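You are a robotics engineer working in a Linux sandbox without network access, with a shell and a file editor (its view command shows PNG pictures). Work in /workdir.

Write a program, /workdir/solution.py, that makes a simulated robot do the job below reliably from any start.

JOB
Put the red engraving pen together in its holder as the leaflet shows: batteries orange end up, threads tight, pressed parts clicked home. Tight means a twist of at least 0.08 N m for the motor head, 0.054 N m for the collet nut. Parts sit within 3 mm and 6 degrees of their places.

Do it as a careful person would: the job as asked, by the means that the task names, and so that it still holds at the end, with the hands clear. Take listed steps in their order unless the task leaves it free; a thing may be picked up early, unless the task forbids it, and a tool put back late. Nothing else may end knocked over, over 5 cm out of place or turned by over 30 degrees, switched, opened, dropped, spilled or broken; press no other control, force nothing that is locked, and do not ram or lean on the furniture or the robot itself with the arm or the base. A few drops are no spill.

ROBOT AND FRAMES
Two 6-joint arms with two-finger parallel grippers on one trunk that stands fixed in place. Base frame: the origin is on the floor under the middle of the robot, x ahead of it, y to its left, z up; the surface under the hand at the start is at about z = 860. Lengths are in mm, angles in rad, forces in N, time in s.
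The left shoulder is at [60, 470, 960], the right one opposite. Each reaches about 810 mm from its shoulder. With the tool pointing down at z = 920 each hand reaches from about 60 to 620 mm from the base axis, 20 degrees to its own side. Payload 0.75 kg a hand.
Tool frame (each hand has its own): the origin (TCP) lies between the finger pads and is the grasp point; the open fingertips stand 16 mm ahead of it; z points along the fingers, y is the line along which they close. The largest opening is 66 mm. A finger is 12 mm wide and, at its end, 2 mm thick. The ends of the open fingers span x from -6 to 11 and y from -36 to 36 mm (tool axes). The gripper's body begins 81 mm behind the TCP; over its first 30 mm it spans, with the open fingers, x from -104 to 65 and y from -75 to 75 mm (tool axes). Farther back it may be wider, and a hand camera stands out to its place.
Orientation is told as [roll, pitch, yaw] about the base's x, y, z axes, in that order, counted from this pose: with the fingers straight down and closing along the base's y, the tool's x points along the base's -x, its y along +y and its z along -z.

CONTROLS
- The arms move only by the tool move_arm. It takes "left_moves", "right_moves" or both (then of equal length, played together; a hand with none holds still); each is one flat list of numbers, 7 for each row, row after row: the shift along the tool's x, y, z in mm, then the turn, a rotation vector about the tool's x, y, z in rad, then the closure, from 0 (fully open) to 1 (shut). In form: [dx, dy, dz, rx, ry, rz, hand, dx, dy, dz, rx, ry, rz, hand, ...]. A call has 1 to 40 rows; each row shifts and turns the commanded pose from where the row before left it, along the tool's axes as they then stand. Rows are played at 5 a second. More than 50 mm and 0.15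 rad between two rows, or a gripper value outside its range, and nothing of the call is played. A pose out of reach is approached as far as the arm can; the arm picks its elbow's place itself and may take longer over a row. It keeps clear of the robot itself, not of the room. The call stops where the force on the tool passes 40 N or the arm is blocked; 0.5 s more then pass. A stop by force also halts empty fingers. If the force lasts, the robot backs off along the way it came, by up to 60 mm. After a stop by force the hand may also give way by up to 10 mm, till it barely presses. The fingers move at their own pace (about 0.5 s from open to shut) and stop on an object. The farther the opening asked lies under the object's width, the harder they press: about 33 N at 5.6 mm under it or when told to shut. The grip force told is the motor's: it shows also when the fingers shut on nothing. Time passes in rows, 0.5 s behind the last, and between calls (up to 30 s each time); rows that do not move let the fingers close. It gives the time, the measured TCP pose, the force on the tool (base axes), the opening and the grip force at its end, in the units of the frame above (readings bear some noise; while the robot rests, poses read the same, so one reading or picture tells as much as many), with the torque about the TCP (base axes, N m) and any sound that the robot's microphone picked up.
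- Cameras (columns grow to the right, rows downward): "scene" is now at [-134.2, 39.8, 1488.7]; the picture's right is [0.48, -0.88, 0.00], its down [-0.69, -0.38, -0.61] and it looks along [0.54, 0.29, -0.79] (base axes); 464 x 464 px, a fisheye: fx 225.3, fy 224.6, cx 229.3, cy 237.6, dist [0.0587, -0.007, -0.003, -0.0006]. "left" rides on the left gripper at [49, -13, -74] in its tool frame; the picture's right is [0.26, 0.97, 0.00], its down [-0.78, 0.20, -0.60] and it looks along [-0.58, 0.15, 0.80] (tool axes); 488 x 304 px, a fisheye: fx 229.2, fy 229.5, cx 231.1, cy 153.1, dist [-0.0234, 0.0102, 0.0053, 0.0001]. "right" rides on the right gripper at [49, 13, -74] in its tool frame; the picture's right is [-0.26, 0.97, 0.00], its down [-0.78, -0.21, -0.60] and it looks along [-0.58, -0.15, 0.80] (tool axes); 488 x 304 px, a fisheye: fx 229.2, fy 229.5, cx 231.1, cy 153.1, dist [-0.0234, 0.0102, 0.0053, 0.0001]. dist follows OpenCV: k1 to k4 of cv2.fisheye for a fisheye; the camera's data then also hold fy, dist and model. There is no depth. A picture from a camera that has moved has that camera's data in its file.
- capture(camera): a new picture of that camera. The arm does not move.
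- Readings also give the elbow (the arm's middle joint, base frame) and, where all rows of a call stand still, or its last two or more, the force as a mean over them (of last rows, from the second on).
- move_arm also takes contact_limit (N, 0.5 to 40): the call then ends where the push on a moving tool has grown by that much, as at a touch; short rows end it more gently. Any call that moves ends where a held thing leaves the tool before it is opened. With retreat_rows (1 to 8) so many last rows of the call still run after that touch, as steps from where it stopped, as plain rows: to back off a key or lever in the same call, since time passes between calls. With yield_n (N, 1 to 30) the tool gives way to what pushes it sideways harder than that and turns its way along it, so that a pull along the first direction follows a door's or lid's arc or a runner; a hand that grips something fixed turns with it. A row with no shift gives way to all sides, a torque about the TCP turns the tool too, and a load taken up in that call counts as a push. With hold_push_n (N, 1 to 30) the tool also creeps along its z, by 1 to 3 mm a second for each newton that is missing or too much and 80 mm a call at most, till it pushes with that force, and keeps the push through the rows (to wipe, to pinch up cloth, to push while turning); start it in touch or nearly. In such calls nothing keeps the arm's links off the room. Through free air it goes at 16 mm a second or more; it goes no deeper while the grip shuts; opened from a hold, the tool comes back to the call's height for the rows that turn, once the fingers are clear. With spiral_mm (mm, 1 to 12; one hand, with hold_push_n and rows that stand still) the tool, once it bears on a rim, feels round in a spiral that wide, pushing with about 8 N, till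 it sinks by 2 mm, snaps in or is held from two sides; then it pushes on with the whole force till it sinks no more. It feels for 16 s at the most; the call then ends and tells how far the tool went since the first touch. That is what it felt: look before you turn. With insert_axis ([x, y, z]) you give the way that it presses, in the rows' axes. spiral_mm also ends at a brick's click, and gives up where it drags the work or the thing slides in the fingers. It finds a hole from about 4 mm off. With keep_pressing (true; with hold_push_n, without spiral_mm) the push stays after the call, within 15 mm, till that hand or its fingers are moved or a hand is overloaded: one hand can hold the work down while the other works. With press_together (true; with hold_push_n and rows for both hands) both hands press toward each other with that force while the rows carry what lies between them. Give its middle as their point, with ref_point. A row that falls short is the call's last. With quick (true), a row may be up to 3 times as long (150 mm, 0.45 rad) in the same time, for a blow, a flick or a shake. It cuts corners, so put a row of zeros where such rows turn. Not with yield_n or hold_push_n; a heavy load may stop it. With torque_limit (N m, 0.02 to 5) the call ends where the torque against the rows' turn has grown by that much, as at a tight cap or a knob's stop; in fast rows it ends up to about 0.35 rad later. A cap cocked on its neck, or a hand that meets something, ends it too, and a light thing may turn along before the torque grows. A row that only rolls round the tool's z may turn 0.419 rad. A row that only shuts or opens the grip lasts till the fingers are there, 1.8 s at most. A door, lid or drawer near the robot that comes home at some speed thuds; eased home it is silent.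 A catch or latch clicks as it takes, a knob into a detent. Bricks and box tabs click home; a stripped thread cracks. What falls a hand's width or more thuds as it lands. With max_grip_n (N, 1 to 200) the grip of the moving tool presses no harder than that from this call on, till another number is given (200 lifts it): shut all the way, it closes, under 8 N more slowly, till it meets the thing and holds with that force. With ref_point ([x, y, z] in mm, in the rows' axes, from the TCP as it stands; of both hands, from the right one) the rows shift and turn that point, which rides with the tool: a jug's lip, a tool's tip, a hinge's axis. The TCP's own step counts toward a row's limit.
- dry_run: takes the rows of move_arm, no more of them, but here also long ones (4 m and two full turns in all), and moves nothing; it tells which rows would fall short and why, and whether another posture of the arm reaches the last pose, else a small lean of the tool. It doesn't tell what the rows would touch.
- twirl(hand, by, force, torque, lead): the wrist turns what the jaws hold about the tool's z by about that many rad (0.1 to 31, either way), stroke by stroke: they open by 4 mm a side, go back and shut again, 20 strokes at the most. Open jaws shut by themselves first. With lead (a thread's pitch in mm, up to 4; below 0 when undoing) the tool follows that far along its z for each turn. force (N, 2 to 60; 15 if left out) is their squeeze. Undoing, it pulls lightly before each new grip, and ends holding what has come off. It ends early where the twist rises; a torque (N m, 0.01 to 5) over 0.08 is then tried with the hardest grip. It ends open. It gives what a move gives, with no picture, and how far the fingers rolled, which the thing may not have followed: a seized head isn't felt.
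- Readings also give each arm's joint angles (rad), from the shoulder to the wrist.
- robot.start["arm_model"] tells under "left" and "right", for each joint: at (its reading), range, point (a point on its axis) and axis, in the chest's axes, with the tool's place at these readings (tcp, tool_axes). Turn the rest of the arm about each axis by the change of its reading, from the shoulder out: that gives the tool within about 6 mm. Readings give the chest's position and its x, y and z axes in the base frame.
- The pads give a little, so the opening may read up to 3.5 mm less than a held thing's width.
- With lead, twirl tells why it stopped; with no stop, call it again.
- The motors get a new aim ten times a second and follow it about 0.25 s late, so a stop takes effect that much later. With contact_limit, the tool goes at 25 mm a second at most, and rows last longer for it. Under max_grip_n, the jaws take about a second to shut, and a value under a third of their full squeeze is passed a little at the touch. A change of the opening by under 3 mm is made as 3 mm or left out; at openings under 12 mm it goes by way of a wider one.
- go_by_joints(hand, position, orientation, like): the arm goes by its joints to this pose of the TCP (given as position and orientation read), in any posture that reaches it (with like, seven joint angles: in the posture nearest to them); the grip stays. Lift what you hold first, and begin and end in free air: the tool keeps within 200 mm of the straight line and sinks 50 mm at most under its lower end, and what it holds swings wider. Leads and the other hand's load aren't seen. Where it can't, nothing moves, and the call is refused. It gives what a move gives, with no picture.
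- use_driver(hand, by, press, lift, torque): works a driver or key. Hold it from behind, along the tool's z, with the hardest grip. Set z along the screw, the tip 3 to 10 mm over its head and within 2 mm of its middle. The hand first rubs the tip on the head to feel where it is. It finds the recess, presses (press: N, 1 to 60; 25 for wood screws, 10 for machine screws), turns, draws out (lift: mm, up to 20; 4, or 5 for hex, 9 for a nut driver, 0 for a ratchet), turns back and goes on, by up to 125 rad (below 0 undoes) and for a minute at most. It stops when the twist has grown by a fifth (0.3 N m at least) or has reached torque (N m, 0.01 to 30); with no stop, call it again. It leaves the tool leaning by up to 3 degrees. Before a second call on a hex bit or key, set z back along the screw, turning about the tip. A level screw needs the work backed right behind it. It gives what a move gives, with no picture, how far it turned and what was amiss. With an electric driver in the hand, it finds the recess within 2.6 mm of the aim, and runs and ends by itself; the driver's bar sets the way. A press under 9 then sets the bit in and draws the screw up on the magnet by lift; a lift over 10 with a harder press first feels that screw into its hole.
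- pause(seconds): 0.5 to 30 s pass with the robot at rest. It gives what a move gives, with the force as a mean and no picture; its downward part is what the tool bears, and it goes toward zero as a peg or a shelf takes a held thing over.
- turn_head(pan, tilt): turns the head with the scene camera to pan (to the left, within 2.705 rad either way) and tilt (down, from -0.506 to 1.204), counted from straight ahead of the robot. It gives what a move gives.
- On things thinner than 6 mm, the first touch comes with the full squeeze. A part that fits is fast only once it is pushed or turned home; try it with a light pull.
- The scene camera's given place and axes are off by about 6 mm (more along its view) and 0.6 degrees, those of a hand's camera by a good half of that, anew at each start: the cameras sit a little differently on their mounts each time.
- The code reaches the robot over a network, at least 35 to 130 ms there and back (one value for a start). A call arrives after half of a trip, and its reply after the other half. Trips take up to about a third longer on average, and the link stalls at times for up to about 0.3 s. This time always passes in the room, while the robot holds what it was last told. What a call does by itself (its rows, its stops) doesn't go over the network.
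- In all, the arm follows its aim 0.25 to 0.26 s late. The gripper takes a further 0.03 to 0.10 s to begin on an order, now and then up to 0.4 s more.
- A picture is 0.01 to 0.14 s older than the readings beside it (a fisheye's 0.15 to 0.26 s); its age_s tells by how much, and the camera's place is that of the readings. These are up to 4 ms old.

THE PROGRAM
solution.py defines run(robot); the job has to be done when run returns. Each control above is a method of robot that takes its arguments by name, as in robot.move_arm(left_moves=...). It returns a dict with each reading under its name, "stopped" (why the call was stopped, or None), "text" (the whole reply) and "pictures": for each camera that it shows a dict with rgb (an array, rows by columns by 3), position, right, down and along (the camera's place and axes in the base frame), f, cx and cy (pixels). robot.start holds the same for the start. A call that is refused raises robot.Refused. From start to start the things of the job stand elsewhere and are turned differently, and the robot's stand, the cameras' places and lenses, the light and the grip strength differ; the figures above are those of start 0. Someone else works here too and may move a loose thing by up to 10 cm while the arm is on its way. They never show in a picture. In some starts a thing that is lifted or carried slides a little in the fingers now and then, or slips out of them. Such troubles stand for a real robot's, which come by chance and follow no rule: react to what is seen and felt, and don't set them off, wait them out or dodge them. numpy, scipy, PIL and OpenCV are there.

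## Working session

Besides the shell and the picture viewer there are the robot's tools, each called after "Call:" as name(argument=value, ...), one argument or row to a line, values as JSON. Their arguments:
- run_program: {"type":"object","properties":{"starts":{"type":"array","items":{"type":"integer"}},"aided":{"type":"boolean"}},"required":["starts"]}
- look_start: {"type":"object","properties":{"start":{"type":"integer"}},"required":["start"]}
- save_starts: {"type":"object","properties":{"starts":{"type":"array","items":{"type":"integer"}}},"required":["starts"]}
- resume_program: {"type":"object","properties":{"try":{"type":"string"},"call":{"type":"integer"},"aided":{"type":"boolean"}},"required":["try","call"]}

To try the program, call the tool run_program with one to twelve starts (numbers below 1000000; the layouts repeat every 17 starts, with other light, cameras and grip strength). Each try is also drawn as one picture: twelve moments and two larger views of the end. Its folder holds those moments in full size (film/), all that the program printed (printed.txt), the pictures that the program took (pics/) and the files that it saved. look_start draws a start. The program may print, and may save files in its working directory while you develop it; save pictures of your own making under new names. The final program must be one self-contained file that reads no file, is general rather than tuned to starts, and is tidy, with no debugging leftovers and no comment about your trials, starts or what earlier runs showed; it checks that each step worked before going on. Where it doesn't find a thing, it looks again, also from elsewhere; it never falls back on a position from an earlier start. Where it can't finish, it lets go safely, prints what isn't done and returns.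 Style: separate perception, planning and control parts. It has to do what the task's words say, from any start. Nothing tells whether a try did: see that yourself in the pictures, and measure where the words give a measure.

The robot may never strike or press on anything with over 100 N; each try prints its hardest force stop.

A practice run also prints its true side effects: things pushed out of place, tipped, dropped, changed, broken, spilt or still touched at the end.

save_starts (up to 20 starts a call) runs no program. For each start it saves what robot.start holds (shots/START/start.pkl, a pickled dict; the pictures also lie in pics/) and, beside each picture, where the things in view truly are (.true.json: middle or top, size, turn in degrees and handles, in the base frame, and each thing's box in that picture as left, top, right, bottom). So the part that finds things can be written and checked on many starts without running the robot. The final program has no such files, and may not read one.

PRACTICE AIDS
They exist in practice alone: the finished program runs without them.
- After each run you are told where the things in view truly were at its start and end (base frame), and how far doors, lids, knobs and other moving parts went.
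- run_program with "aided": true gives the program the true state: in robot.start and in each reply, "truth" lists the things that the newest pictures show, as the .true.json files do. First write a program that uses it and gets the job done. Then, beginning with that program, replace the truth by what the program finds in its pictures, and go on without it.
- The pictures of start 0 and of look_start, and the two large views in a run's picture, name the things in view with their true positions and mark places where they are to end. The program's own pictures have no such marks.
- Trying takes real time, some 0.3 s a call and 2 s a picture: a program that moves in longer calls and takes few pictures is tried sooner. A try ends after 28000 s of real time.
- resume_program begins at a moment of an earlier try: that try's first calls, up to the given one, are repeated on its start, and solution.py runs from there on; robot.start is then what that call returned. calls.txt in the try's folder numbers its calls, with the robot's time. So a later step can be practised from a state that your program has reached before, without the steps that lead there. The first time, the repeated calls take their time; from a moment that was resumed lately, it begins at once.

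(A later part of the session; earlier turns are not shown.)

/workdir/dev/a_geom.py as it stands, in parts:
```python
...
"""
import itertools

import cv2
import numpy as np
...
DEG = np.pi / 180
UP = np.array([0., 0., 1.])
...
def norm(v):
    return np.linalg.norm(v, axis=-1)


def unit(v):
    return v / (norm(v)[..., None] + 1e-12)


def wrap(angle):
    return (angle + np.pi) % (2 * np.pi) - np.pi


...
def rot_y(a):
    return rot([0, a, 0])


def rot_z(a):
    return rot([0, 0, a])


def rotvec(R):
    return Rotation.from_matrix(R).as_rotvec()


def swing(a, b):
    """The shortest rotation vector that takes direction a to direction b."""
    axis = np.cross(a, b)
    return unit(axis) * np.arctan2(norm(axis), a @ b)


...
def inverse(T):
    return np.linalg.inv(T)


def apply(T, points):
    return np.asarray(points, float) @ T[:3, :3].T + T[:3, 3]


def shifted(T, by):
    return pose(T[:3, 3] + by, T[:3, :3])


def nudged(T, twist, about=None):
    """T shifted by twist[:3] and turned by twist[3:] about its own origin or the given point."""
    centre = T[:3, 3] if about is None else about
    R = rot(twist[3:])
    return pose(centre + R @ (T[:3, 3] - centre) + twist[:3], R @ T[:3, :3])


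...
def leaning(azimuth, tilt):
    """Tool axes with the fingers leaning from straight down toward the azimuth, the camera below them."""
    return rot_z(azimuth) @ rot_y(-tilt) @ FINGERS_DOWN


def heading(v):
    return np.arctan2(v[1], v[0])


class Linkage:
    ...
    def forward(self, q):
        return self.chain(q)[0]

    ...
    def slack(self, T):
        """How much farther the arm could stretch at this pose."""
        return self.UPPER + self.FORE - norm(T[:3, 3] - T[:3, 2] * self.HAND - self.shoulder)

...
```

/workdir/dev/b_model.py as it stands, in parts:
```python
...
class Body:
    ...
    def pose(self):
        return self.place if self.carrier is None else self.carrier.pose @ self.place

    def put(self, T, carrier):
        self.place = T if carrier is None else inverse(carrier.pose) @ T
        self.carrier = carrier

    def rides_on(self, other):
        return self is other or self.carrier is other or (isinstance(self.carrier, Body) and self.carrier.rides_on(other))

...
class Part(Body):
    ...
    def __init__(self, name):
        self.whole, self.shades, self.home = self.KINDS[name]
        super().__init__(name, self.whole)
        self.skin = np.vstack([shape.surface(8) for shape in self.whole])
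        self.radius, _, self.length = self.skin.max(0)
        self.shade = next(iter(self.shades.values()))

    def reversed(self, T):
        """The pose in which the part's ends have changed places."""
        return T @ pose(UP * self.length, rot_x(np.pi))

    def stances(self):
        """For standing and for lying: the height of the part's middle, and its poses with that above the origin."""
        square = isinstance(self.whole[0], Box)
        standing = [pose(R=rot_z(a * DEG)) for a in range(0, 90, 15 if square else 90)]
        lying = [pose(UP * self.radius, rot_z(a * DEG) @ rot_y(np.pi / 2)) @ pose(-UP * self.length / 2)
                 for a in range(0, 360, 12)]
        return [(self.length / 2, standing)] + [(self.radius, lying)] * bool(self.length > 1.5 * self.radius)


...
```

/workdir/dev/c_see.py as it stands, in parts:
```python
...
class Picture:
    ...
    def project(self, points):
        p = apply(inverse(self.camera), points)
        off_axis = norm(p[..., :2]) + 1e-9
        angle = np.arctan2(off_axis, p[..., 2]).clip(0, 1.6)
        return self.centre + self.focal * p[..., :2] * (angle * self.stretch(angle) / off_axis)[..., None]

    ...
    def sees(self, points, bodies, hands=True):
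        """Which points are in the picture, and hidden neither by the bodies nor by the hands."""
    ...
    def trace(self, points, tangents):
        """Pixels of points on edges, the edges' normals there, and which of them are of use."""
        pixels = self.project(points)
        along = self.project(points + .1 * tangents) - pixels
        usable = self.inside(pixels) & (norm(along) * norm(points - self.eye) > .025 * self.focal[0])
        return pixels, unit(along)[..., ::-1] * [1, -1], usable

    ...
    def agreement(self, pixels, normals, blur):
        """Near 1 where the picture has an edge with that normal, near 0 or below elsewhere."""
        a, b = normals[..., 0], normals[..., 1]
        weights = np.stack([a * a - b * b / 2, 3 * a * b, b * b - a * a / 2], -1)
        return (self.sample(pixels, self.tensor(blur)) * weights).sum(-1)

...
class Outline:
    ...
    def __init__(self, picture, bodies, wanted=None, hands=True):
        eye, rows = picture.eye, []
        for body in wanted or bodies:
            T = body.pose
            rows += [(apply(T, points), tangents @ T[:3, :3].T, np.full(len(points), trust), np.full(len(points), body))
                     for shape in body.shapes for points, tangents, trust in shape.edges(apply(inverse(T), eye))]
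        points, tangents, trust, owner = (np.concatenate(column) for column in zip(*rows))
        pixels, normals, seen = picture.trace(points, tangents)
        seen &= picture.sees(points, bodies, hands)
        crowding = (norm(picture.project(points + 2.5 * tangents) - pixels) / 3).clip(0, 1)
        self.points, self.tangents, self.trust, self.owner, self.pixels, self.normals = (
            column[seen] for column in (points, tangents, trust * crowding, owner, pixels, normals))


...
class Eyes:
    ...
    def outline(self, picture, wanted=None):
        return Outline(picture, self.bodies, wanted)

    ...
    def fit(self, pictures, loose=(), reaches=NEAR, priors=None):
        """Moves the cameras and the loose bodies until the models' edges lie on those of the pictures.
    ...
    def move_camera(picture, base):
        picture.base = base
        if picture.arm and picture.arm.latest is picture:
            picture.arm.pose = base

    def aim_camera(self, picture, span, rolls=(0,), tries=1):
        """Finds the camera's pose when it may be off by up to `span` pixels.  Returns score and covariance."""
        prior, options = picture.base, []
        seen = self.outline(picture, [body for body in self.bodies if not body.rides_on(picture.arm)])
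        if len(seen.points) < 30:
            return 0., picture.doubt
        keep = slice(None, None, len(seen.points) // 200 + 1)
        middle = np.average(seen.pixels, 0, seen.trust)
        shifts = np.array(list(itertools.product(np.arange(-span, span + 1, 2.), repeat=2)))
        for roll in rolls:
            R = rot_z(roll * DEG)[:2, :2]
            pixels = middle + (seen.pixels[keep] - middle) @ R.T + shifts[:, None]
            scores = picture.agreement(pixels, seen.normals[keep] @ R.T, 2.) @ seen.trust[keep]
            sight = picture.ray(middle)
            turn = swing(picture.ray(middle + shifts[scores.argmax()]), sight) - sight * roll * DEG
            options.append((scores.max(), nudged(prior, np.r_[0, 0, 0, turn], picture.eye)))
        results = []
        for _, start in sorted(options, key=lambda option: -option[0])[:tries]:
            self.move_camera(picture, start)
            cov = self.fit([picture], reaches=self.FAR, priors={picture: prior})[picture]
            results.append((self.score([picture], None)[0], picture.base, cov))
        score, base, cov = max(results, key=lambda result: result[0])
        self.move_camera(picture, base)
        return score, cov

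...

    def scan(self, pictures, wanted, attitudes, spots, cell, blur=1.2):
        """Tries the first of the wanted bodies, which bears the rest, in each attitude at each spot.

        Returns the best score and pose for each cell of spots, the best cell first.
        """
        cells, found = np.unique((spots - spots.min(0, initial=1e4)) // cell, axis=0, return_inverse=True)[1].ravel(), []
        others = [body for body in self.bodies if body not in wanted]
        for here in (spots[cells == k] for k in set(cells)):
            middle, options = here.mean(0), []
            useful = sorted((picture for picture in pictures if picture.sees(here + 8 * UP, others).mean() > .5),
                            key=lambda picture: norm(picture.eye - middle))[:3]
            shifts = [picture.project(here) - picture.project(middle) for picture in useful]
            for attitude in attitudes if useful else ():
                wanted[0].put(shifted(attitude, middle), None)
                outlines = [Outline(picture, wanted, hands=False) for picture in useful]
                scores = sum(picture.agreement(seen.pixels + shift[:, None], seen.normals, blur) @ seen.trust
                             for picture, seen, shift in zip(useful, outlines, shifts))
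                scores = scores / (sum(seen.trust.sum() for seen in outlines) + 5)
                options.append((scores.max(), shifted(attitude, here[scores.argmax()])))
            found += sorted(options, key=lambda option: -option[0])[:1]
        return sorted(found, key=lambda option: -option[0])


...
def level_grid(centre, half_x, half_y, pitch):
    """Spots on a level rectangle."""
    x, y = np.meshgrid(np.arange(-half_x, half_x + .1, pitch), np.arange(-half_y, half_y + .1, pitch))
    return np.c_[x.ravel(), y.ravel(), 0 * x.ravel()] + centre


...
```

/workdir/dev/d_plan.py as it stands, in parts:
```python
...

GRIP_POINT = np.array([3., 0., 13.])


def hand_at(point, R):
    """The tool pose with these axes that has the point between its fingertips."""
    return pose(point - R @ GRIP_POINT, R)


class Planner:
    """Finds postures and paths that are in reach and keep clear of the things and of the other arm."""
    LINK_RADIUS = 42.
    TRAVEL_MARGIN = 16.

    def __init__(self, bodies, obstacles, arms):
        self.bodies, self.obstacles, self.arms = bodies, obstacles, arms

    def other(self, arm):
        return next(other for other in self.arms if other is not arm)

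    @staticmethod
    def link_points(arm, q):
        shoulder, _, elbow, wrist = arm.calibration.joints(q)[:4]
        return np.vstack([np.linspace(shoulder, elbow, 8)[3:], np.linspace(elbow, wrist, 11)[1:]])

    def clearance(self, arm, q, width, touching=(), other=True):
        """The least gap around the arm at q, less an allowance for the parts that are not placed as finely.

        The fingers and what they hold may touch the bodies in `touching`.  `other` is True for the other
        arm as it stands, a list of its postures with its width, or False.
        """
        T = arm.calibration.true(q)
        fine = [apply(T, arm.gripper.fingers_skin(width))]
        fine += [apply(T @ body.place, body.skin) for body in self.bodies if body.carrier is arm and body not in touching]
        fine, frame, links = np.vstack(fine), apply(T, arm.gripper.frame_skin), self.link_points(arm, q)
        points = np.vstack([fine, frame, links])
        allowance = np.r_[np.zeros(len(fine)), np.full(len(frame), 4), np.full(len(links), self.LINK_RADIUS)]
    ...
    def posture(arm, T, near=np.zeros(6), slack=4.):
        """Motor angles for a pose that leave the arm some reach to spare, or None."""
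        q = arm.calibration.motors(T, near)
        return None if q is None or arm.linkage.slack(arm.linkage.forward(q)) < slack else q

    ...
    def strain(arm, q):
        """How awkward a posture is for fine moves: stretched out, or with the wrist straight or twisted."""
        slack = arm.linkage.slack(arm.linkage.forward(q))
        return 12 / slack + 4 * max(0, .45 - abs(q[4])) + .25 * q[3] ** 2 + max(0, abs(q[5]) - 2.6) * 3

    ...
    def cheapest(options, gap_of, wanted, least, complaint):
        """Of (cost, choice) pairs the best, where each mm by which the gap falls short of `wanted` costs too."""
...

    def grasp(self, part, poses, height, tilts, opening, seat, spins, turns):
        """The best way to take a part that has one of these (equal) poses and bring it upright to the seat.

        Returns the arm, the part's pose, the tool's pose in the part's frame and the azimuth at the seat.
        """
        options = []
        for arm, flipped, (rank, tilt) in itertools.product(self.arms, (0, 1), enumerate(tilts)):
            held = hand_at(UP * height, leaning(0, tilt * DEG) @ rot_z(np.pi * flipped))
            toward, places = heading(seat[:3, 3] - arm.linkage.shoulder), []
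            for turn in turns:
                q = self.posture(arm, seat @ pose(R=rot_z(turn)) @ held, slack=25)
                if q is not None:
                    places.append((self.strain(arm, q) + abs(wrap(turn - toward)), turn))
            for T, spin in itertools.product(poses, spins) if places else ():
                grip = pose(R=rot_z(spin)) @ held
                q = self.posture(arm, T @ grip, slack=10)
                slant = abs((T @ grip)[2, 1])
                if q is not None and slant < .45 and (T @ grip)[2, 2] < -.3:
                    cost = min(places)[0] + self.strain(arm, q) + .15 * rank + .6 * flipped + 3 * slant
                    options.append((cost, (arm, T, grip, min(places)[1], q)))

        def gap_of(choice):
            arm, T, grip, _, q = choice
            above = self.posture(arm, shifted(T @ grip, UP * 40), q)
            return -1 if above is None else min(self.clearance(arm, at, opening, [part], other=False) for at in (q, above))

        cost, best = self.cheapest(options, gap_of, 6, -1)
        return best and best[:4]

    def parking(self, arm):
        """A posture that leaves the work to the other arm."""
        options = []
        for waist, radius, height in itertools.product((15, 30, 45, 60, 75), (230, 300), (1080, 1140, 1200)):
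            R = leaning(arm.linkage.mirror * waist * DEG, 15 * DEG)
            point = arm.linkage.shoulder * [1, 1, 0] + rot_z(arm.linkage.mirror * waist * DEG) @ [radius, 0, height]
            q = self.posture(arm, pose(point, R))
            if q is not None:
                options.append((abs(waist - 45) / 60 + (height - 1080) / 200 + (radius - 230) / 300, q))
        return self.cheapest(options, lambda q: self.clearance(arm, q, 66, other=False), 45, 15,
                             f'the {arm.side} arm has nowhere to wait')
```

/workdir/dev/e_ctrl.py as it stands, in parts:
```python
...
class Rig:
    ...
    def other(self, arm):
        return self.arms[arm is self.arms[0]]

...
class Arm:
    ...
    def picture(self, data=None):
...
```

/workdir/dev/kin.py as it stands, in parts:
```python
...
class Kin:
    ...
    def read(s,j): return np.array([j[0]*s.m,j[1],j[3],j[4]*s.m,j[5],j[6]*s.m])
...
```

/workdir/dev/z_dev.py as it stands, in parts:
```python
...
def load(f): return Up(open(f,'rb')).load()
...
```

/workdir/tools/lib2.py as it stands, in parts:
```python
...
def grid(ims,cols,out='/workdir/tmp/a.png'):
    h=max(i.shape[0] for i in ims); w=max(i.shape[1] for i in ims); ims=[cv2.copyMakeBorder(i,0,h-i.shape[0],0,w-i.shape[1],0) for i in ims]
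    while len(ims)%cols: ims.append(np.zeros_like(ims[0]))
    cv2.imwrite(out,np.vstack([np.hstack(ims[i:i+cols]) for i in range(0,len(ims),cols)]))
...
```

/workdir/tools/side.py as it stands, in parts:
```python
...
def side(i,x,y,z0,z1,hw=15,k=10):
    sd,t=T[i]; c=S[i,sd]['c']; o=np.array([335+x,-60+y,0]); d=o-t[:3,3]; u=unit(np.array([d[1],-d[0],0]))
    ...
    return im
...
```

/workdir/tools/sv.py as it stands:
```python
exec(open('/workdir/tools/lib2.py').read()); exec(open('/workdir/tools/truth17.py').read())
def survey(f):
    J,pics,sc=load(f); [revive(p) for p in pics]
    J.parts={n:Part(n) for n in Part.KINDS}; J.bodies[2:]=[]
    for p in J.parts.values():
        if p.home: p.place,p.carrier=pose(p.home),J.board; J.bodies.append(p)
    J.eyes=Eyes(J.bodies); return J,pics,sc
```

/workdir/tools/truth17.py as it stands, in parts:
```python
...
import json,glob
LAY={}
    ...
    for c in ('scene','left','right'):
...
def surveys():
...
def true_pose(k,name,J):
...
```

View /workdir/tmp/a.png

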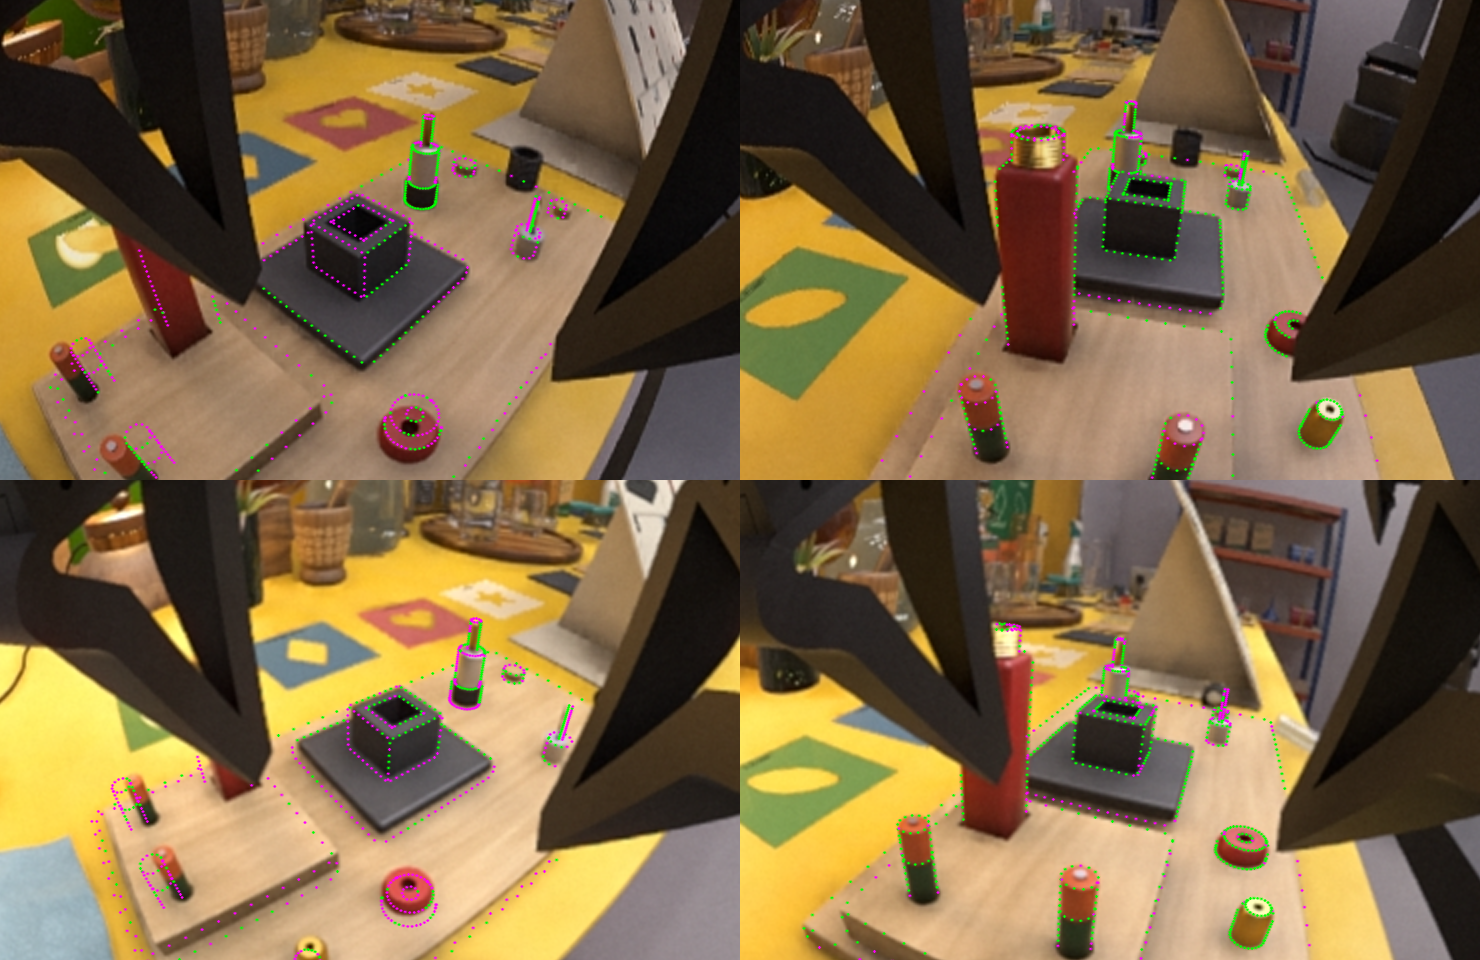

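```bash
cd /workdir && python - <<'E'
import re
s=open('dev/c_see.py').read()
a=s.index("    def aim_camera(self"); b=s.index("    def scan(self")
new='''    def aim_camera(self, picture, widen=1.):
        """Finds the camera's pose within its doubt, from the things that it doesn't carry.  Returns score and covariance."""
        prior, eye = picture.base, picture.eye
        seen = self.outline(picture, [body for body in self.bodies if not body.rides_on(picture.arm)])
        if len(seen.points) < 30:
            return 0., picture.doubt
        seen.thin(200)
        middle = np.average(seen.points, 0, seen.trust)
        sight, twists = unit(middle - eye), self.DRAWS @ np.linalg.cholesky(picture.doubt).T * widen
        moves = np.array([prior @ inverse(nudged(prior, twist)) for twist in twists])
        strays = np.array([apply(move, middle) for move in moves]) - eye
        pixel = picture.project(middle)
        span = np.clip(2.5 * (picture.project(eye + strays) - pixel).std(0).max(), 6, 54)
        shifts = level_grid((0, 0, 0), span, span, 2)[:, :2]
        peaks = []
        for roll in np.linspace(-1, 1, 5 if span > 20 else 3) * 1.6 * (twists[:, 3:] @ sight).std():
            R = rot_z(roll)[:2, :2]
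            scores = picture.agreement(pixel + (seen.pixels - pixel) @ R.T + shifts[:, None], seen.normals @ R.T, 2.) @ seen.trust
            peaks.append((scores.max(), picture.ray(pixel + shifts[scores.argmax()])))
        starts = []
        for _, ray in sorted(peaks, key=lambda peak: -peak[0])[:2 if span > 12 else 1]:
            pinned = np.array([nudged(move, np.r_[0, 0, 0, swing(stray, ray)], eye) for move, stray in zip(moves, strays)])
            scores = seen.matches(picture, pinned, 2.) - .1 * (self.DRAWS ** 2).sum(1)
            starts += [inverse(move) @ prior for move in pinned[np.argsort(-scores)[:2 if span > 12 else 1]]]
        results = []
        for start in starts:
            self.move_camera(picture, start)
            cov = self.fit([picture], reaches=self.FAR, priors={picture: prior})[picture]
            results.append((self.score([picture], None)[0], picture.base, cov))
        score, base, cov = max(results, key=lambda result: result[0])
        self.move_camera(picture, base)
        return score, cov

    def search(self, pictures, body, cov):
        """Moves the body to the pose that suits the pictures best, among poses spread as the covariance says."""
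        twists = self.DRAWS @ np.linalg.cholesky(cov).T
        T, riders = body.pose, [other for other in self.bodies if other.rides_on(body)]
        moves = np.array([T @ nudged(np.eye(4), twist) for twist in twists]) @ inverse(T)
        scores = sum(self.outline(picture, riders).matches(picture, moves, 1.2) for picture in pictures)
        body.place = body.place @ nudged(np.eye(4), twists[np.argmax(scores - .1 * (self.DRAWS ** 2).sum(1))])

'''
s=s[:a]+new+s[b:]
old='''            column[seen] for column in (points, tangents, trust * crowding, owner, pixels, normals))
'''
new=old+'''
    def thin(self, most):
        every = len(self.points) // most + 1
        vars(self).update({name: column[::every] for name, column in vars(self).items()})

    def matches(self, picture, moves, blur):
        """How well the points lie on the picture's edges after each of these moves."""
        turns = moves[:, :3, :3].transpose(0, 2, 1)
        pixels, normals, usable = picture.trace(self.points @ turns + moves[:, None, :3, 3], self.tangents @ turns)
        return (picture.agreement(pixels, normals, blur) * usable) @ self.trust
'''
s=s.replace(old,new)
open('dev/c_see.py','w').write(s)
E
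cat > tmp/t8.py <<'E'
exec(open('/workdir/tools/sv.py').read())
rng=np.random.default_rng(int(sys.argv[1])); ok=n=0; t=0
for k,f in surveys().items():
    if k%2!=int(sys.argv[1]): continue
    J,pics,sc=survey(f); line=''
    for i in (0,3,2,8):
        p=pics[i]; p.arm.latest=None; d0=p.doubt; p.doubt=pics[0].doubt
        b0=p.base; s0=J.eyes.score([p],None)[0]; s1,_=J.eyes.aim_camera(p)
        if s1<s0: p.base=b0
        truth_=p.base; p.doubt=d0; line+=' | %.2f>%.2f'%(s0,s1)
        for j in range(3):
            p.base=nudged(truth_,1.3*np.linalg.cholesky(d0)@rng.normal(size=6)); t0=time.time(); s,_=J.eyes.aim_camera(p); t+=time.time()-t0
            good=s>max(s0,s1)-.05; ok+=good; n+=1; line+=' .' if good else ' %.2f'%s
    print(k,line)
print(ok,n,t/n)
E
export OMP_NUM_THREADS=1; python tmp/t8.py 0 > tmp/o0 & python tmp/t8.py 1 > tmp/o1; wait; cat tmp/o0 tmp/o1
```

```text
0  | 0.58>0.58 . 0.30 0.14 | 0.59>0.59 . . . | 0.60>0.60 . . . | 0.56>0.56 . . .
2  | 0.57>0.57 0.08 0.20 . | 0.57>0.57 . 0.24 . | 0.58>0.58 . . . | 0.59>0.59 . . .
4  | 0.59>0.59 0.28 . . | 0.57>0.57 . 0.12 0.32 | 0.61>0.61 . . . | 0.61>0.61 . . .
6  | 0.23>0.58 0.15 . . | 0.54>0.54 0.07 . . | 0.22>0.59 . . . | 0.45>0.56 . . .
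8  | 0.24>0.58 0.11 . . | 0.62>0.62 . 0.29 . | 0.25>0.57 . . . | 0.37>0.58 . . .
10  | 0.61>0.61 0.09 . . | 0.54>0.54 0.15 . . | 0.61>0.61 . . . | 0.62>0.62 . . .
12  | 0.57>0.57 . . . | 0.55>0.55 . . . | 0.60>0.60 . . . | 0.57>0.57 . . .
14  | 0.63>0.63 . . 0.11 | 0.58>0.58 . . . | 0.63>0.63 . . . | 0.64>0.64 . . .
16  | 0.60>0.60 . . 0.10 | 0.61>0.61 . . . | 0.61>0.61 . . . | 0.59>0.59 . . .
92 108 0.4609158546836288
1  | 0.59>0.59 . . . | 0.58>0.58 . 0.07 0.13 | 0.62>0.62 . . . | 0.61>0.61 . . .
3  | 0.64>0.64 0.49 . . | 0.54>0.54 . . . | 0.65>0.65 . . . | 0.62>0.62 . . .
5  | 0.61>0.61 . 0.26 0.16 | 0.51>0.51 . . 0.16 | 0.61>0.61 . . . | 0.54>0.54 . . .
7  | 0.55>0.55 . . . | 0.57>0.57 . . . | 0.56>0.56 . . . | 0.57>0.57 . . .
9  | 0.63>0.63 . . . | 0.55>0.55 . . 0.40 | 0.63>0.63 . . . | 0.62>0.62 . . .
11  | 0.63>0.63 . . 0.13 | 0.60>0.60 . . . | 0.57>0.57 . . . | 0.62>0.62 . . .
13  | 0.59>0.59 . . . | 0.56>0.56 . . 0.14 | 0.62>0.62 . . . | 0.58>0.58 . . .
15  | 0.50>0.50 0.10 . . | 0.56>0.56 0.08 0.13 . | 0.52>0.52 . . . | 0.54>0.54 . . .
84 96 0.45878251145283383
```

```bash
cd /workdir && sed -i 's/.std(0).max(), 6, 54)/.std(0).max(), 6, 80)/; s/for roll in np.linspace(-1, 1, 5 if span > 20 else 3) \* 1.6/for roll in np.linspace(-1, 1, 7 if span > 20 else 3) * 1.8/' dev/c_see.py && sed -i 's/for i in (0,3,2,8)/for i in (0,3)/; s/range(3)/range(6)/; s/1.3\*np/1.0*np/' tmp/t8.py && export OMP_NUM_THREADS=1; python tmp/t8.py 0 > tmp/o0 & python tmp/t8.py 1 > tmp/o1; wait; cat tmp/o0 tmp/o1
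```

```text
0  | 0.58>0.58 . 0.30 . . . . | 0.59>0.59 . . . . . .
2  | 0.57>0.57 . 0.22 . . . . | 0.57>0.57 . . . . . .
4  | 0.59>0.59 . . . . 0.22 . | 0.57>0.57 . . . . . 0.49
6  | 0.23>0.58 0.23 . . 0.09 . 0.12 | 0.54>0.54 . . . 0.14 . .
8  | 0.24>0.58 . . . . . . | 0.62>0.62 . . . . . .
10  | 0.61>0.61 0.10 . . . . . | 0.54>0.54 . 0.19 . . 0.27 .
12  | 0.57>0.57 . . 0.29 . 0.22 0.25 | 0.55>0.55 0.16 . . . . .
14  | 0.63>0.63 . . 0.15 . . . | 0.58>0.58 . . . . . .
16  | 0.60>0.60 . . . . . . | 0.61>0.61 . . . . . .
92 108 1.0626798978558294
1  | 0.59>0.59 . . . . 0.46 0.23 | 0.58>0.58 . . . . . .
3  | 0.64>0.64 . . . . . . | 0.54>0.54 0.45 . 0.10 . . .
5  | 0.61>0.61 . 0.36 0.12 . . 0.15 | 0.51>0.50 . . . . . .
7  | 0.55>0.55 . . . . . . | 0.57>0.57 . . . . . .
9  | 0.63>0.63 . . . . . 0.50 | 0.55>0.55 . . . . . .
11  | 0.63>0.63 . . . . . . | 0.60>0.61 . 0.16 0.16 . . .
13  | 0.59>0.59 . . . . . . | 0.56>0.56 . . . . . .
15  | 0.50>0.50 . . . 0.21 . . | 0.56>0.56 . . . . . .
85 96 1.055411271750927
```

```bash
cd /workdir && python - <<'E'
s=open('dev/c_see.py').read()
a=s.index("    def aim_camera(self"); b=s.index("        results = []\n        for start in starts")
new='''    def aim_camera(self, picture, widen=1.):
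        """Finds the camera's pose within its doubt, from the things that it doesn't carry.  Returns score and covariance."""
        prior, eye = picture.base, picture.eye
        seen = self.outline(picture, [body for body in self.bodies if not body.rides_on(picture.arm)])
        if len(seen.points) < 30:
            return 0., picture.doubt
        seen.thin(160)
        middle = np.average(seen.points, 0, seen.trust)
        moves = np.array([prior @ inverse(nudged(prior, twist))
                          for twist in self.DRAWS @ np.linalg.cholesky(picture.doubt).T * widen])
        strays, pixel = np.array([apply(move, middle) for move in moves]) - eye, picture.project(middle)
        span = np.clip(2.5 * (picture.project(eye + strays) - pixel).std(0).max(), 6, 80)

        def pinned(at, chosen):
            """The chosen moves of the scene, turned about the eye so that its middle shows at that pixel."""
            ray = picture.ray(at)
            return np.array([nudged(move, np.r_[0, 0, 0, swing(stray, ray)], eye)
                             for move, stray in zip(moves[chosen], strays[chosen])])

        blur, peaks = max(2., span // 20), []
        shifts = level_grid((0, 0, 0), span, span, blur)[:, :2]
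        for move in pinned(pixel, slice(0, 450, int(700 / span))):
            pixels, normals, _ = picture.trace(apply(move, seen.points), seen.tangents @ move[:3, :3].T)
            scores = picture.agreement(pixels + shifts[:, None], normals, blur) @ seen.trust
            peaks.append((scores.max(), pixel + shifts[scores.argmax()]))
        starts = []
        for _, at in sorted(peaks, key=lambda peak: -peak[0])[:1 + int(span // 25)]:
            options = pinned(at, slice(None))
            scores = seen.matches(picture, options, blur) - .1 * (self.DRAWS ** 2).sum(1)
            starts += [inverse(move) @ prior for move in options[np.argsort(-scores)[:1 + int(span > 12)]]]
'''
s=s[:a]+new+s[b:]
open('dev/c_see.py','w').write(s)
E
export OMP_NUM_THREADS=1; python tmp/t8.py 0 > tmp/o0 & python tmp/t8.py 1 > tmp/o1; wait; cat tmp/o0 tmp/o1 | grep -E "[0-9] [0-9.]+ |\. [0-9]"
```

```text
0  | 0.58>0.58 . . 0.37 . . . | 0.59>0.59 . . . . . .
2  | 0.57>0.57 . . . . . . | 0.57>0.57 . . . . . .
4  | 0.59>0.59 . . . . . . | 0.57>0.57 . . . . . .
6  | 0.23>0.57 . . . . . 0.43 | 0.54>0.54 . . . . . .
8  | 0.24>0.58 . . . . . . | 0.62>0.62 . . . . . .
10  | 0.61>0.61 0.29 . . . . . | 0.54>0.54 . . 0.47 . . 0.39
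12  | 0.57>0.57 . . . . . . | 0.55>0.55 0.24 . . . . .
14  | 0.63>0.63 . . . . . . | 0.58>0.58 . . . . . .
16  | 0.60>0.60 . . . . . . | 0.61>0.61 . . . . . .
102 108 2.1133226597750627
1  | 0.59>0.59 . . . . 0.21 . | 0.58>0.58 . . . . . .
3  | 0.64>0.64 . . . . . . | 0.54>0.54 . . 0.20 . . .
5  | 0.61>0.61 . . 0.11 . . . | 0.51>0.50 0.32 . . . . .
7  | 0.55>0.55 . . . . . . | 0.57>0.57 . . . 0.47 . .
9  | 0.63>0.63 . . . . . . | 0.55>0.55 . . . . . .
11  | 0.63>0.63 . . . . . . | 0.60>0.61 . . . . . .
13  | 0.59>0.59 . . . . . . | 0.56>0.56 . . . . . .
15  | 0.50>0.50 . . . . . . | 0.56>0.56 . . . . . .
91 96 2.0623855541149774
```

```bash
cd /workdir && python - <<'E'
s=open('dev/d_plan.py').read()
a=s.index("GRIP_POINT = "); b=s.index("class Planner")
s=s[:a]+'''GRIP_POINT = np.array([3., 0., 13.])


class Step(NamedTuple):
    """One step of the leaflet.  Heights are those of the part's foot over the foot of its base."""
    part: str
    base: str
    top: float          # the part passes over everything here
    mouth: float        # it must be true within `play` here
    rest: float         # it comes to rest or is let go here
    seat: float         # it ends here
    play: float
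    grip: float         # where it is held, over its foot
    opening: float
    squeeze: float
    fastening: str = ''


STEPS = [Step('barrel', 'holder', 42, 42, 12, 12, .35, 55, 44, 200),
         Step('first battery', 'barrel', 96, 96, 69, 4, .5, 36, 26, 15, 'drop'),
         Step('second battery', 'barrel', 96, 96, 69, 48, .5, 36, 26, 15, 'drop'),
         Step('motor head', 'barrel', 96, 96, 91, 86, .4, 32, 36, 200, 'thread'),
         Step('sleeve', 'motor head', 66, 43, 16, 16, .4, 16, 42, 1),
         Step('nose ring', 'motor head', 66, 66, 45.8, 44, .35, 6.2, 40, 200, 'snap'),
         Step('burr', 'motor head', 66, 66, 56, 56, .3, 27, 20, 200),
         Step('collet nut', 'motor head', 94, 91, 56, 53.7, .4, 8, 28, 200, 'thread'),
         Step('cap', 'motor head', 94, 72, 54.5, 53, .6, 28, 40, 200, 'snap')]


def hand_at(point, R):
    """The tool pose with these axes that has the point between its fingertips."""
    return pose(point - R @ GRIP_POINT, R)


'''+s[b:]
a=s.index("    def grasp(self"); b=s.index("    def parking")
s=s[:a]+'''    def fine_postures(self, arm, poses):
        """Motor angles for poses that follow each other, all fit for fine moves, or None."""
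        found = [np.zeros(6)]
        for T in poses:
            q = self.posture(arm, T, found[-1], 12)
            if q is None or abs(q[4]) < .3 or (len(found) > 1 and np.abs(q - found[-1]).max() > 1):
                return None
            found.append(q)
        return found[1:]

    def shafts(self, arm, T, heights):
        """The cost of working straight up and down from a pose, and the postures at these heights over it."""
        postures = self.fine_postures(arm, [shifted(T, UP * height) for height in heights])
        return postures and (max(self.strain(arm, q) for q in postures), postures)

    def grasp(self, part, step, base, shun=()):
        """The best way to take the part and bring it to its base, with another arm or grip than those shunned.

        Returns the arm, the tool's pose in the part's frame, and the part's turn on its base.
        """
        turns = np.arange(0, 360, 90 if part.square else 10) * DEG
        seat, options = base.pose @ pose(UP * step.rest), []
        for arm, flip, tilt in itertools.product(self.arms, (0, np.pi), range(25, 96, 10)):
            held = hand_at(UP * step.grip, leaning(0, tilt * DEG) @ rot_z(flip))
            toward, places = heading(seat[:3, 3] - arm.linkage.shoulder), []
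            for turn in turns:
                T = seat @ pose(R=rot_z(turn)) @ held
                aside = abs(wrap(heading(T[:3, 2]) - toward))
                shaft = aside < 1.7 and self.shafts(arm, T, (0, step.top - step.rest + 25))
                if shaft:
                    places.append((shaft[0] + aside ** 2, turn, shaft[1]))
            for spin in turns if places else ():
                grip = pose(R=rot_z(spin)) @ held
                T = part.pose @ grip
                shaft = abs(T[2, 1]) < .3 and T[2, 2] < -.3 and self.shafts(arm, T, (0, 50))
                for cost, turn, postures in sorted(places, key=lambda place: place[0])[:1] if shaft else ():
                    cost += shaft[0] + abs(tilt - 45) / 40 + flip / 3 + 3 * abs(T[2, 1])
                    cost += sum(.7 * np.exp(-norm(rotvec(T[:3, :3] @ R.T)) ** 2 / .3) for who, R in shun if who is arm)
                    options.append((cost, (arm, grip, turn - spin, shaft[1], postures)))

        def gap_of(choice):
            arm, _, _, picking, placing = choice
            return min([self.clearance(arm, q, step.opening, [part], False) for q in picking]
                       + [self.clearance(arm, q, step.opening, self.bodies[2:], False) for q in placing])

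        return self.cheapest(options, gap_of, 6, -.5, f'no hand can take the {part.name} where it is')[:3]

    def strokes(self, part, step):
        """The best arm to turn the part with, its tilt, and the azimuths at which a stroke begins and ends."""
        point, options = part.point(step.grip), []
        for arm, tilt, sweep, middle in itertools.product(self.arms, (35, 45, 55, 65), (100, 75), range(-60, 61, 10)):
            azimuths = heading(point - arm.linkage.shoulder) + (middle + np.linspace(.5, -.5, 9) * sweep) * DEG
            poses = [hand_at(point, leaning(azimuth, tilt * DEG)) for azimuth in azimuths]
            postures = self.fine_postures(arm, [shifted(poses[0], UP * 45)] + poses)
            if postures:
                cost = np.mean([self.strain(arm, q) for q in postures]) + abs(tilt - 45) / 40 + (100 - sweep) / 20
                options.append((cost, (arm, tilt * DEG, azimuths[0], azimuths[-1], postures)))

        def gap_of(choice):
            return min(self.clearance(choice[0], q, step.opening, self.bodies[2:], False) for q in choice[-1])

        return self.cheapest(options, gap_of, 20, 4, f'no hand can turn the {part.name}')[:4]

'''+s[b:]
open('dev/d_plan.py','w').write(s)
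s=open('dev/a_geom.py').read()
s=s.replace("import itertools\n","import itertools\nfrom typing import NamedTuple\n")
open('dev/a_geom.py','w').write(s)
s=open('dev/b_model.py').read()
s=s.replace("""        self.shade = next(iter(self.shades.values()))
""","""        self.shade, self.square = next(iter(self.shades.values())), isinstance(self.whole[0], Box)
""").replace("""        square = isinstance(self.whole[0], Box)
        standing = [pose(R=rot_z(a * DEG)) for a in range(0, 90, 15 if square else 90)]""","""        standing = [pose(R=rot_z(a * DEG)) for a in range(0, 90, 15 if self.square else 90)]""")
open('dev/b_model.py','w').write(s)
E
cat > tmp/t9.py <<'E'
exec(open('/workdir/tools/sv.py').read())
found={**pickle.load(open('tmp/found0.pkl','rb')),**pickle.load(open('tmp/found1.pkl','rb'))}
for k,f in surveys().items():
    if k%2!=int(sys.argv[1]): continue
    J,pics,sc=survey(f); P=Planner(J.bodies,J.obstacles,J.arms); line='%2d'%k; t0=time.time()
    for n in ('sleeve','cap'):
        b=J.parts[n]; b.place=found[k,n]; J.bodies.append(b)
        if (k,n) in((4,'cap'),(13,'sleeve')):
            c=true_pose(k,n,J); c=apply(c,UP*b.length/2); b.place=pose(c,rot_z((150 if k==4 else 7)*DEG)@rot_y(np.pi/2))@pose(-UP*b.length/2)
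    for st in STEPS:
        b=J.parts[st.part]; base=J.holder if st.base=='holder' else J.parts[st.base]; T0=b.pose
        for T in [T0]+[b.reversed(T0)]*(st.part=='cap' or (st.part=='sleeve' and T0[2,2]<.5)):
            b.put(T,None)
            try:
                arm,grip,turn=P.grasp(b,st,base); G=b.pose@grip; S=base.pose@pose(UP*st.rest,rot_z(turn))@grip
                tilt=np.arccos(-grip[2,2])/DEG
                line+=' %s%s%.0f%s(%.0f,%.0f)'%(st.part[:3] if T is T0 else '~',arm.side[0].upper(),tilt,'f' if grip[2,0]>0 else '',heading(G[:3,2])/DEG,heading(S[:3,2])/DEG)
            except Trouble as e: line+=' %s NONE'%(st.part[:3] if T is T0 else '~')
        b.place,b.carrier=pose(UP*st.seat),base
        if st.fastening=='thread':
            try: arm,t,a0,a1=P.strokes(b,st); line+=' [%s%.0f %.0f..%.0f]'%(arm.side[0],t/DEG,a0/DEG,a1/DEG)
            except Trouble: line+=' [NONE]'
    print(line,'%.0fs'%(time.time()-t0))
E
export OMP_NUM_THREADS=1; python tmp/t9.py 0 > tmp/o0 2>&1 & python tmp/t9.py 1 > tmp/o1 2>&1; wait; cat tmp/o0 tmp/o1
```

```text
Traceback (most recent call last):
  File "/workdir/tmp/t9.py", line 12, in <module>
    for T in [T0]+[b.reversed(T0)]*(st.part=='cap' or (st.part=='sleeve' and T0[2,2]<.5)):
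                  ~~~~~~~~~~~~~~~~^^~~~~~~~~~~~~~~~~~~~~~~~~~~~~~~~~~~~~~~~~~~~~~~~~~~~~~
TypeError: can't multiply sequence by non-int of type 'numpy.bool'
Traceback (most recent call last):
  File "/workdir/tmp/t9.py", line 12, in <module>
    for T in [T0]+[b.reversed(T0)]*(st.part=='cap' or (st.part=='sleeve' and T0[2,2]<.5)):
                  ~~~~~~~~~~~~~~~~^^~~~~~~~~~~~~~~~~~~~~~~~~~~~~~~~~~~~~~~~~~~~~~~~~~~~~~
TypeError: can't multiply sequence by non-int of type 'numpy.bool'
```

```bash
cd /workdir && sed -i "s/\*(st.part=='cap' or (st.part=='sleeve' and T0\[2,2\]<.5))/*int(st.part=='cap' or (st.part=='sleeve' and T0[2,2]<.5))/" tmp/t9.py; export OMP_NUM_THREADS=1; python tmp/t9.py 0 > tmp/o0 2>&1 & python tmp/t9.py 1 > tmp/o1 2>&1; wait; cat tmp/o0 tmp/o1
```

```text
 0 barL45(-90,-90) firL45(-130,-50) secL45(-160,-50) motR45(0,60) [l45 -16..-116] sle NONE nosL25(-60,-60) burL45(-40,-60) colL45(70,-60) [l45 -16..-116] capR95f(-58,40) ~R45(8,60) 13s
 2 barL45(-0,-90) firL45(30,-60) secR45(60,60) motR45(-0,60) [l45 -10..-110] sleR45(-60,60) nosR35(50,60) burL45(-50,-60) colL45(40,-60) [l45 -10..-110] capR45(-72,60) ~R85(108,70) 10s
 4 barL45(-90,-90) firR45(70,60) secL45(-130,-60) motR45(-0,50) [r45 75..-25] sleR45(-30,50) nosR25(60,50) burR45(-50,50) colR35(60,50) [r45 75..-25] capR55(-30,40) ~R85f(150,70) 10s
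 6 barL45(-90,-90) firR45(70,40) secL45(-130,-60) motR45(0,50) [r45 83..-17] sleR45(-70,60) nosR25(60,50) burR45(-50,50) colR35(50,50) [r45 83..-17] capR85(41,60) ~R55(-86,40) 12s
 8 barL45(0,-90) firR45(50,50) secR45(50,50) motR45(0,50) [r45 88..-12] sleR55(-77,70) ~ NONE nosR35(40,50) burR45(-40,50) colR35(60,50) [r45 88..-12] capR55(165,60) ~R55(-17,60) 9s
10 barL45(-0,-90) firL45(50,-50) secL45(60,-50) motR45(-0,60) [l45 -6..-106] sle NONE ~R55(-17,40) nosL25(-60,-60) burL45(-40,-50) colL45(70,-50) [l45 -6..-106] capR55(-32,50) ~ NONE 13s
12 barL45(-90,-90) firL45(-120,-60) secL45(-150,-60) motL45(0,-50) [l45 -18..-118] sleL45(-50,-40) nosL25(-50,-50) burL45(-30,-50) colL45(80,-50) [l45 -8..-108] cap NONE ~L45(-45,-50) 10s
14 barL45(-89,-89) firL45(-109,-49) secL45(-129,-49) motR45(21,61) [l45 -12..-112] sleL45(-100,-49) nosL25(-59,-49) burL45(-39,-49) colL45(-139,-49) [l45 -12..-112] capR95f(-94,41) ~L55(-94,-39) 11s
16 barL45(0,-90) firL45(30,-50) secR45(60,50) motR45(0,50) [l45 -13..-113] sleR95(15,50) ~R55(15,70) nosR35(60,50) burL45(-50,-50) colL45(-140,-50) [l45 -13..-113] capR85(88,40) ~R55(-88,40) 10s
 1 barL45(-90,-90) firL45(-60,-50) secL45(-110,-50) motR45(10,50) [l45 0..-100] sleR45(-30,50) nosR35(60,50) burL45(-50,-50) colR45(40,50) [l55 0..-100] capR55(64,40) ~R55(-88,40) 8s
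 3 barL45(0,-90) firL45(30,-50) secL45(40,-50) motR45(70,50) [l45 4..-96] sleL45(-50,-50) nosL35(-30,-50) burL45(-40,-50) colL45(40,-50) [l45 4..-96] capR55(97,50) ~R95(98,50) 8s
 5 barR45(90,-0) firR45(70,60) secR45(30,60) motR35(10,40) [r45 93..-7] sleR45(-71,30) nosR25(50,40) burR45(-50,40) colR35(40,40) [r45 83..-17] capR55(177,60) ~R45(-3,40) 7s
 7 barL45(-90,-90) firL45(-110,-50) secL45(-130,-50) motR45(20,60) [l45 -10..-110] sleL45(-60,-50) nosL25(-60,-50) burL45(-40,-50) colL45(-140,-50) [l45 -10..-110] capR95(-102,50) ~L55(-101,-60) 10s
 9 barL45(0,-90) firL45(20,-60) secL45(20,-60) motR45(0,40) [r45 89..-11] sle NONE ~R55(-88,30) nosR25(60,50) burR45(-50,50) colR35(50,50) [r45 89..-11] capR85(177,40) ~R45(-2,50) 10s
11 barL45(-90,0) firL45(-100,-30) secL45(-120,-30) motL45(0,-40) [l45 -3..-103] sleL45(-30,-50) nosL25(-50,-40) burL45(-30,-40) colL45(-140,-40) [l45 -3..-103] cap NONE ~R55(-12,50) 9s
13 barL45(-90,-90) firL45(-120,-60) secL45(-130,-60) motR45(-0,60) [r45 84..-16] sle NONE ~R75(-26,40) nosR25(60,50) burR45(-50,50) colR35(80,50) [r45 94..-6] cap NONE ~R55(-138,70) 11s
15 barL45(-90,-90) firL45(-60,-50) secL45(-110,-50) motR45(10,50) [l45 -1..-101] sleR45(-60,50) nosR35(60,50) burL45(-50,-50) colR45(80,50) [r45 89..-11] capR95(-156,50) ~R55(-116,40) 10s
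```

```bash
cd /workdir && cat > tmp/t10.py <<'E'
exec(open('/workdir/tools/sv.py').read())
found={**pickle.load(open('tmp/found0.pkl','rb')),**pickle.load(open('tmp/found1.pkl','rb'))}
def dbg(options,gap_of,wanted,least,complaint):
    res=sorted([(gap_of(c),cost,c) for cost,c in options],key=lambda r:-r[0]); print(len(options),'options')
    for g,cost,c in res[:3]:
        arm,grip,turn,pk,pl=c; G=b.pose@grip; out=[]
        for name,bs,ob in [(x.name,[x],[]) for x in J.bodies if x is not b]+[(x.name,[],[x]) for x in J.obstacles]:
            v=min(Planner(bs,ob,J.arms).clearance(arm,q,st.opening,[b],False) for q in pk)
            if v<g+.01: out.append(name)
        print('  gap %.1f cost %.1f'%(g,cost),arm.side,'tilt %.0f head %.0f flip %d'%(np.arccos(-grip[2,2])/DEG,heading(G[:3,2])/DEG,grip[2,0]>0),'pick',[round(P.clearance(arm,q,st.opening,[b],False),1) for q in pk],out[:4])
    return [0]*3
for k,n,rev in ((0,'sleeve',0),(10,'cap',1),(11,'cap',0),(12,'cap',0),(13,'cap',0)):
    J,pics,sc=survey(surveys()[k]); P=Planner(J.bodies,J.obstacles,J.arms); P.cheapest=dbg
    for st in STEPS:
        b=J.parts[st.part]; base=J.holder if st.base=='holder' else J.parts[st.base]
        if b not in J.bodies: J.bodies.append(b)
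        if st.part==n:
            b.place=b.reversed(found[k,n]) if rev else found[k,n]
            print(k,n,b.point(b.length/2),'axis head',heading(b.pose[:3,2])/DEG,'leaflet',J.leaflet.pose[:3,3],heading(J.leaflet.pose[:3,0])/DEG); P.grasp(b,st,base); break
        b.place,b.carrier=pose(UP*st.seat),base
E
python tmp/t10.py
```

```text
0 sleeve [ 439.53 -126.65  873.76] axis head 78.63013013185909 leaflet [ 324.42 -366.74  860.  ] -0.7811167872656789
247 options
  gap -0.8 cost 0.5 right tilt 45 head -50 flip 0 pick [np.float64(-0.8), np.float64(-0.8)] ['leaflet']
  gap -3.5 cost 2.2 right tilt 35 head -50 flip 1 pick [np.float64(-3.5), np.float64(-3.5)] ['leaflet']
  gap -4.8 cost 1.5 left tilt 55 head -90 flip 0 pick [np.float64(-4.8), np.float64(22.3)] ['board']
10 cap [ 340.15 -130.83  878.14] axis head -32.071570721884335 leaflet [ 332.56 -405.15  860.  ] 2.152387775075315
42 options
  gap -12.2 cost 2.0 right tilt 95 head -89 flip 0 pick [np.float64(-12.2), np.float64(-12.2)] ['leaflet']
  gap -13.4 cost 3.2 right tilt 85 head -143 flip 1 pick [np.float64(-13.4), np.float64(-13.2)] ['leaflet']
  gap -21.2 cost 2.0 right tilt 85 head -143 flip 0 pick [np.float64(-21.2), np.float64(-21.2)] ['leaflet']
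11 cap [568.19 -65.02 869.16] axis head -27.439896812163497 leaflet [ 445.15 -364.81  860.  ] -3.9717588252938834
0 options
12 cap [306.68 -81.77 878.15] axis head -45.04918391044527 leaflet [ 369.37 -344.17  860.  ] 0.18579381948163667
33 options
  gap -9.9 cost 3.4 right tilt 95 head -113 flip 1 pick [np.float64(-9.9), np.float64(-3.8)] ['leaflet']
  gap -17.3 cost 2.8 right tilt 95 head -47 flip 1 pick [np.float64(-17.3), np.float64(-5.6)] ['leaflet']
  gap -18.6 cost 3.3 right tilt 95 head 22 flip 1 pick [np.float64(-18.6), np.float64(-2.4)] ['leaflet']
13 cap [ 320.61 -238.02  878.31] axis head -138.2452333760267 leaflet [ 326.82 -514.86  860.  ] -0.3252337563233473
25 options
  gap -7.8 cost 2.9 right tilt 95 head -79 flip 0 pick [np.float64(-7.8), np.float64(-7.8)] ['leaflet']
  gap -8.8 cost 3.0 right tilt 85 head -25 flip 1 pick [np.float64(-8.8), np.float64(-8.8)] ['leaflet']
  gap -18.4 cost 2.7 right tilt 85 head -25 flip 0 pick [np.float64(-18.4), np.float64(-18.4)] ['leaflet']
```

```bash
cd /workdir && cat > tmp/t11.py <<'E'
exec(open('/workdir/tools/sv.py').read())
found={**pickle.load(open('tmp/found0.pkl','rb')),**pickle.load(open('tmp/found1.pkl','rb'))}
k,n=0,'sleeve'
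J,pics,sc=survey(surveys()[k]); P=Planner(J.bodies,J.obstacles,J.arms)
for st in STEPS:
    b=J.parts[st.part]; base=J.holder if st.base=='holder' else J.parts[st.base]
    if b not in J.bodies: J.bodies.append(b)
    if st.part==n: b.place=found[k,n]; break
    b.place,b.carrier=pose(UP*st.seat),base
for a in J.arms:
  for tilt in (5,15,25,35,45,55):
    line='%s %2d '%(a.side[0],tilt)
    for h in range(-120,121,15):
        q=P.posture(a,hand_at(b.point(16),leaning(h*DEG,tilt*DEG)),slack=3)
        line+='      . ' if q is None else '%4.0f/%-3.0f'%(P.clearance(a,q,42,[b],False),a.linkage.slack(a.linkage.forward(q))) if abs(q[4])>.3 else '   sing '
    print(line)
E
python tmp/t11.py
```

```text
l  5       .       .       .       .       .       .       .       .       .       .       .       .       .       .       .       .       . 
l 15       .       .       .       .       .       .       .       .       .       .       .       .       .       .       .       .       . 
l 25       .       .       .       .       .       .       .       .       .       .       .       .       .       .       .       .       . 
l 35       .       .       .       .  -20/6        .       .       .       .       .       .       .       .       .       .       .       . 
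l 45       .       .    1/8   -19/29  -29/38   -8/34  -27/18       .       .       .       .       .       .       .       .       .       . 
l 55       .       .   -4/29  -19/54    sing   -4/61  -20/41  -38/9        .       .       .       .       .       .       .       .       . 
r  5  -50/64  -47/66  -43/68  -42/72  -46/76  -49/81  -50/85  -48/89  -47/93  -46/96  -47/98  -49/98  -47/98  -43/96  -40/93  -40/89  -44/85 
r 15  -55/30  -48/35  -48/44  -39/55  -34/67  -36/81  -31/95  -42/109 -40/120 -50/129 -46/134 -51/136 -46/133 -47/127 -41/117 -46/105 -38/92 
r 25       .  -54/7   -40/20  -24/37  -21/58  -26/81  -29/104 -38/126 -37/146 -39/161 -61/171 -58/174 -49/169 -44/158 -43/141 -42/120 -46/97 
r 35       .       .       .  -18/21   -7/48  -19/79  -28/111 -39/142 -54/170 -41/192 -52/206   sing  -65/203 -54/186 -50/162 -41/133 -41/101
r 45       .       .       .  -20/5    -6/39   -8/76  -27/116 -39/155 -55/190 -52/219   sing    sing    sing  -63/211 -53/180 -51/143 -45/103
r 55       .       .       .       .  -34/30   -5/73  -20/118 -38/164 -55/207 -61/242 -69/265 -69/271 -86/259 -71/232 -62/194 -45/150 -53/104
```

```bash
cd /workdir && cat > tmp/t12.py <<'E'
exec(open('/workdir/tools/sv.py').read())
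found={**pickle.load(open('tmp/found0.pkl','rb')),**pickle.load(open('tmp/found1.pkl','rb'))}
ims=[]
for k in (0,1,3,5,8,10,11,12,13,14,15,16):
    J,pics,sc=survey(surveys()[k]); b=J.parts['cap']; b.place=found[k,'cap']; c=b.point(23)
    v=[p for p in pics if p.sees(np.array([b.point(0),c,b.point(46)]),J.bodies).all()]
    v.sort(key=lambda p:norm(p.eye-c)/(.3+min(.6,abs(unit(p.eye-c)@b.pose[:3,2]))))
    for p in v[:2]:
        u=p.project(c); r=38*230/norm(p.eye-c); s=220/(2*r)
        M=np.array([[-s,0,110+s*u[0]],[0,-s,110+s*u[1]]]); im=cv2.warpAffine(p.rgb[:,:,::-1].copy(),M,(220,220),flags=cv2.INTER_CUBIC)
        e=M@np.r_[p.project(b.point(56)),1]; cv2.circle(im,(int(e[0]),int(e[1])),3,(0,0,255),-1); cv2.putText(im,'%d d%.0f'%(k,norm(p.eye-c)),(3,14),0,.5,(255,0,0),1); ims.append(im)
grid(ims,6)
E
python tmp/t12.py
```

```text
(no output)
```

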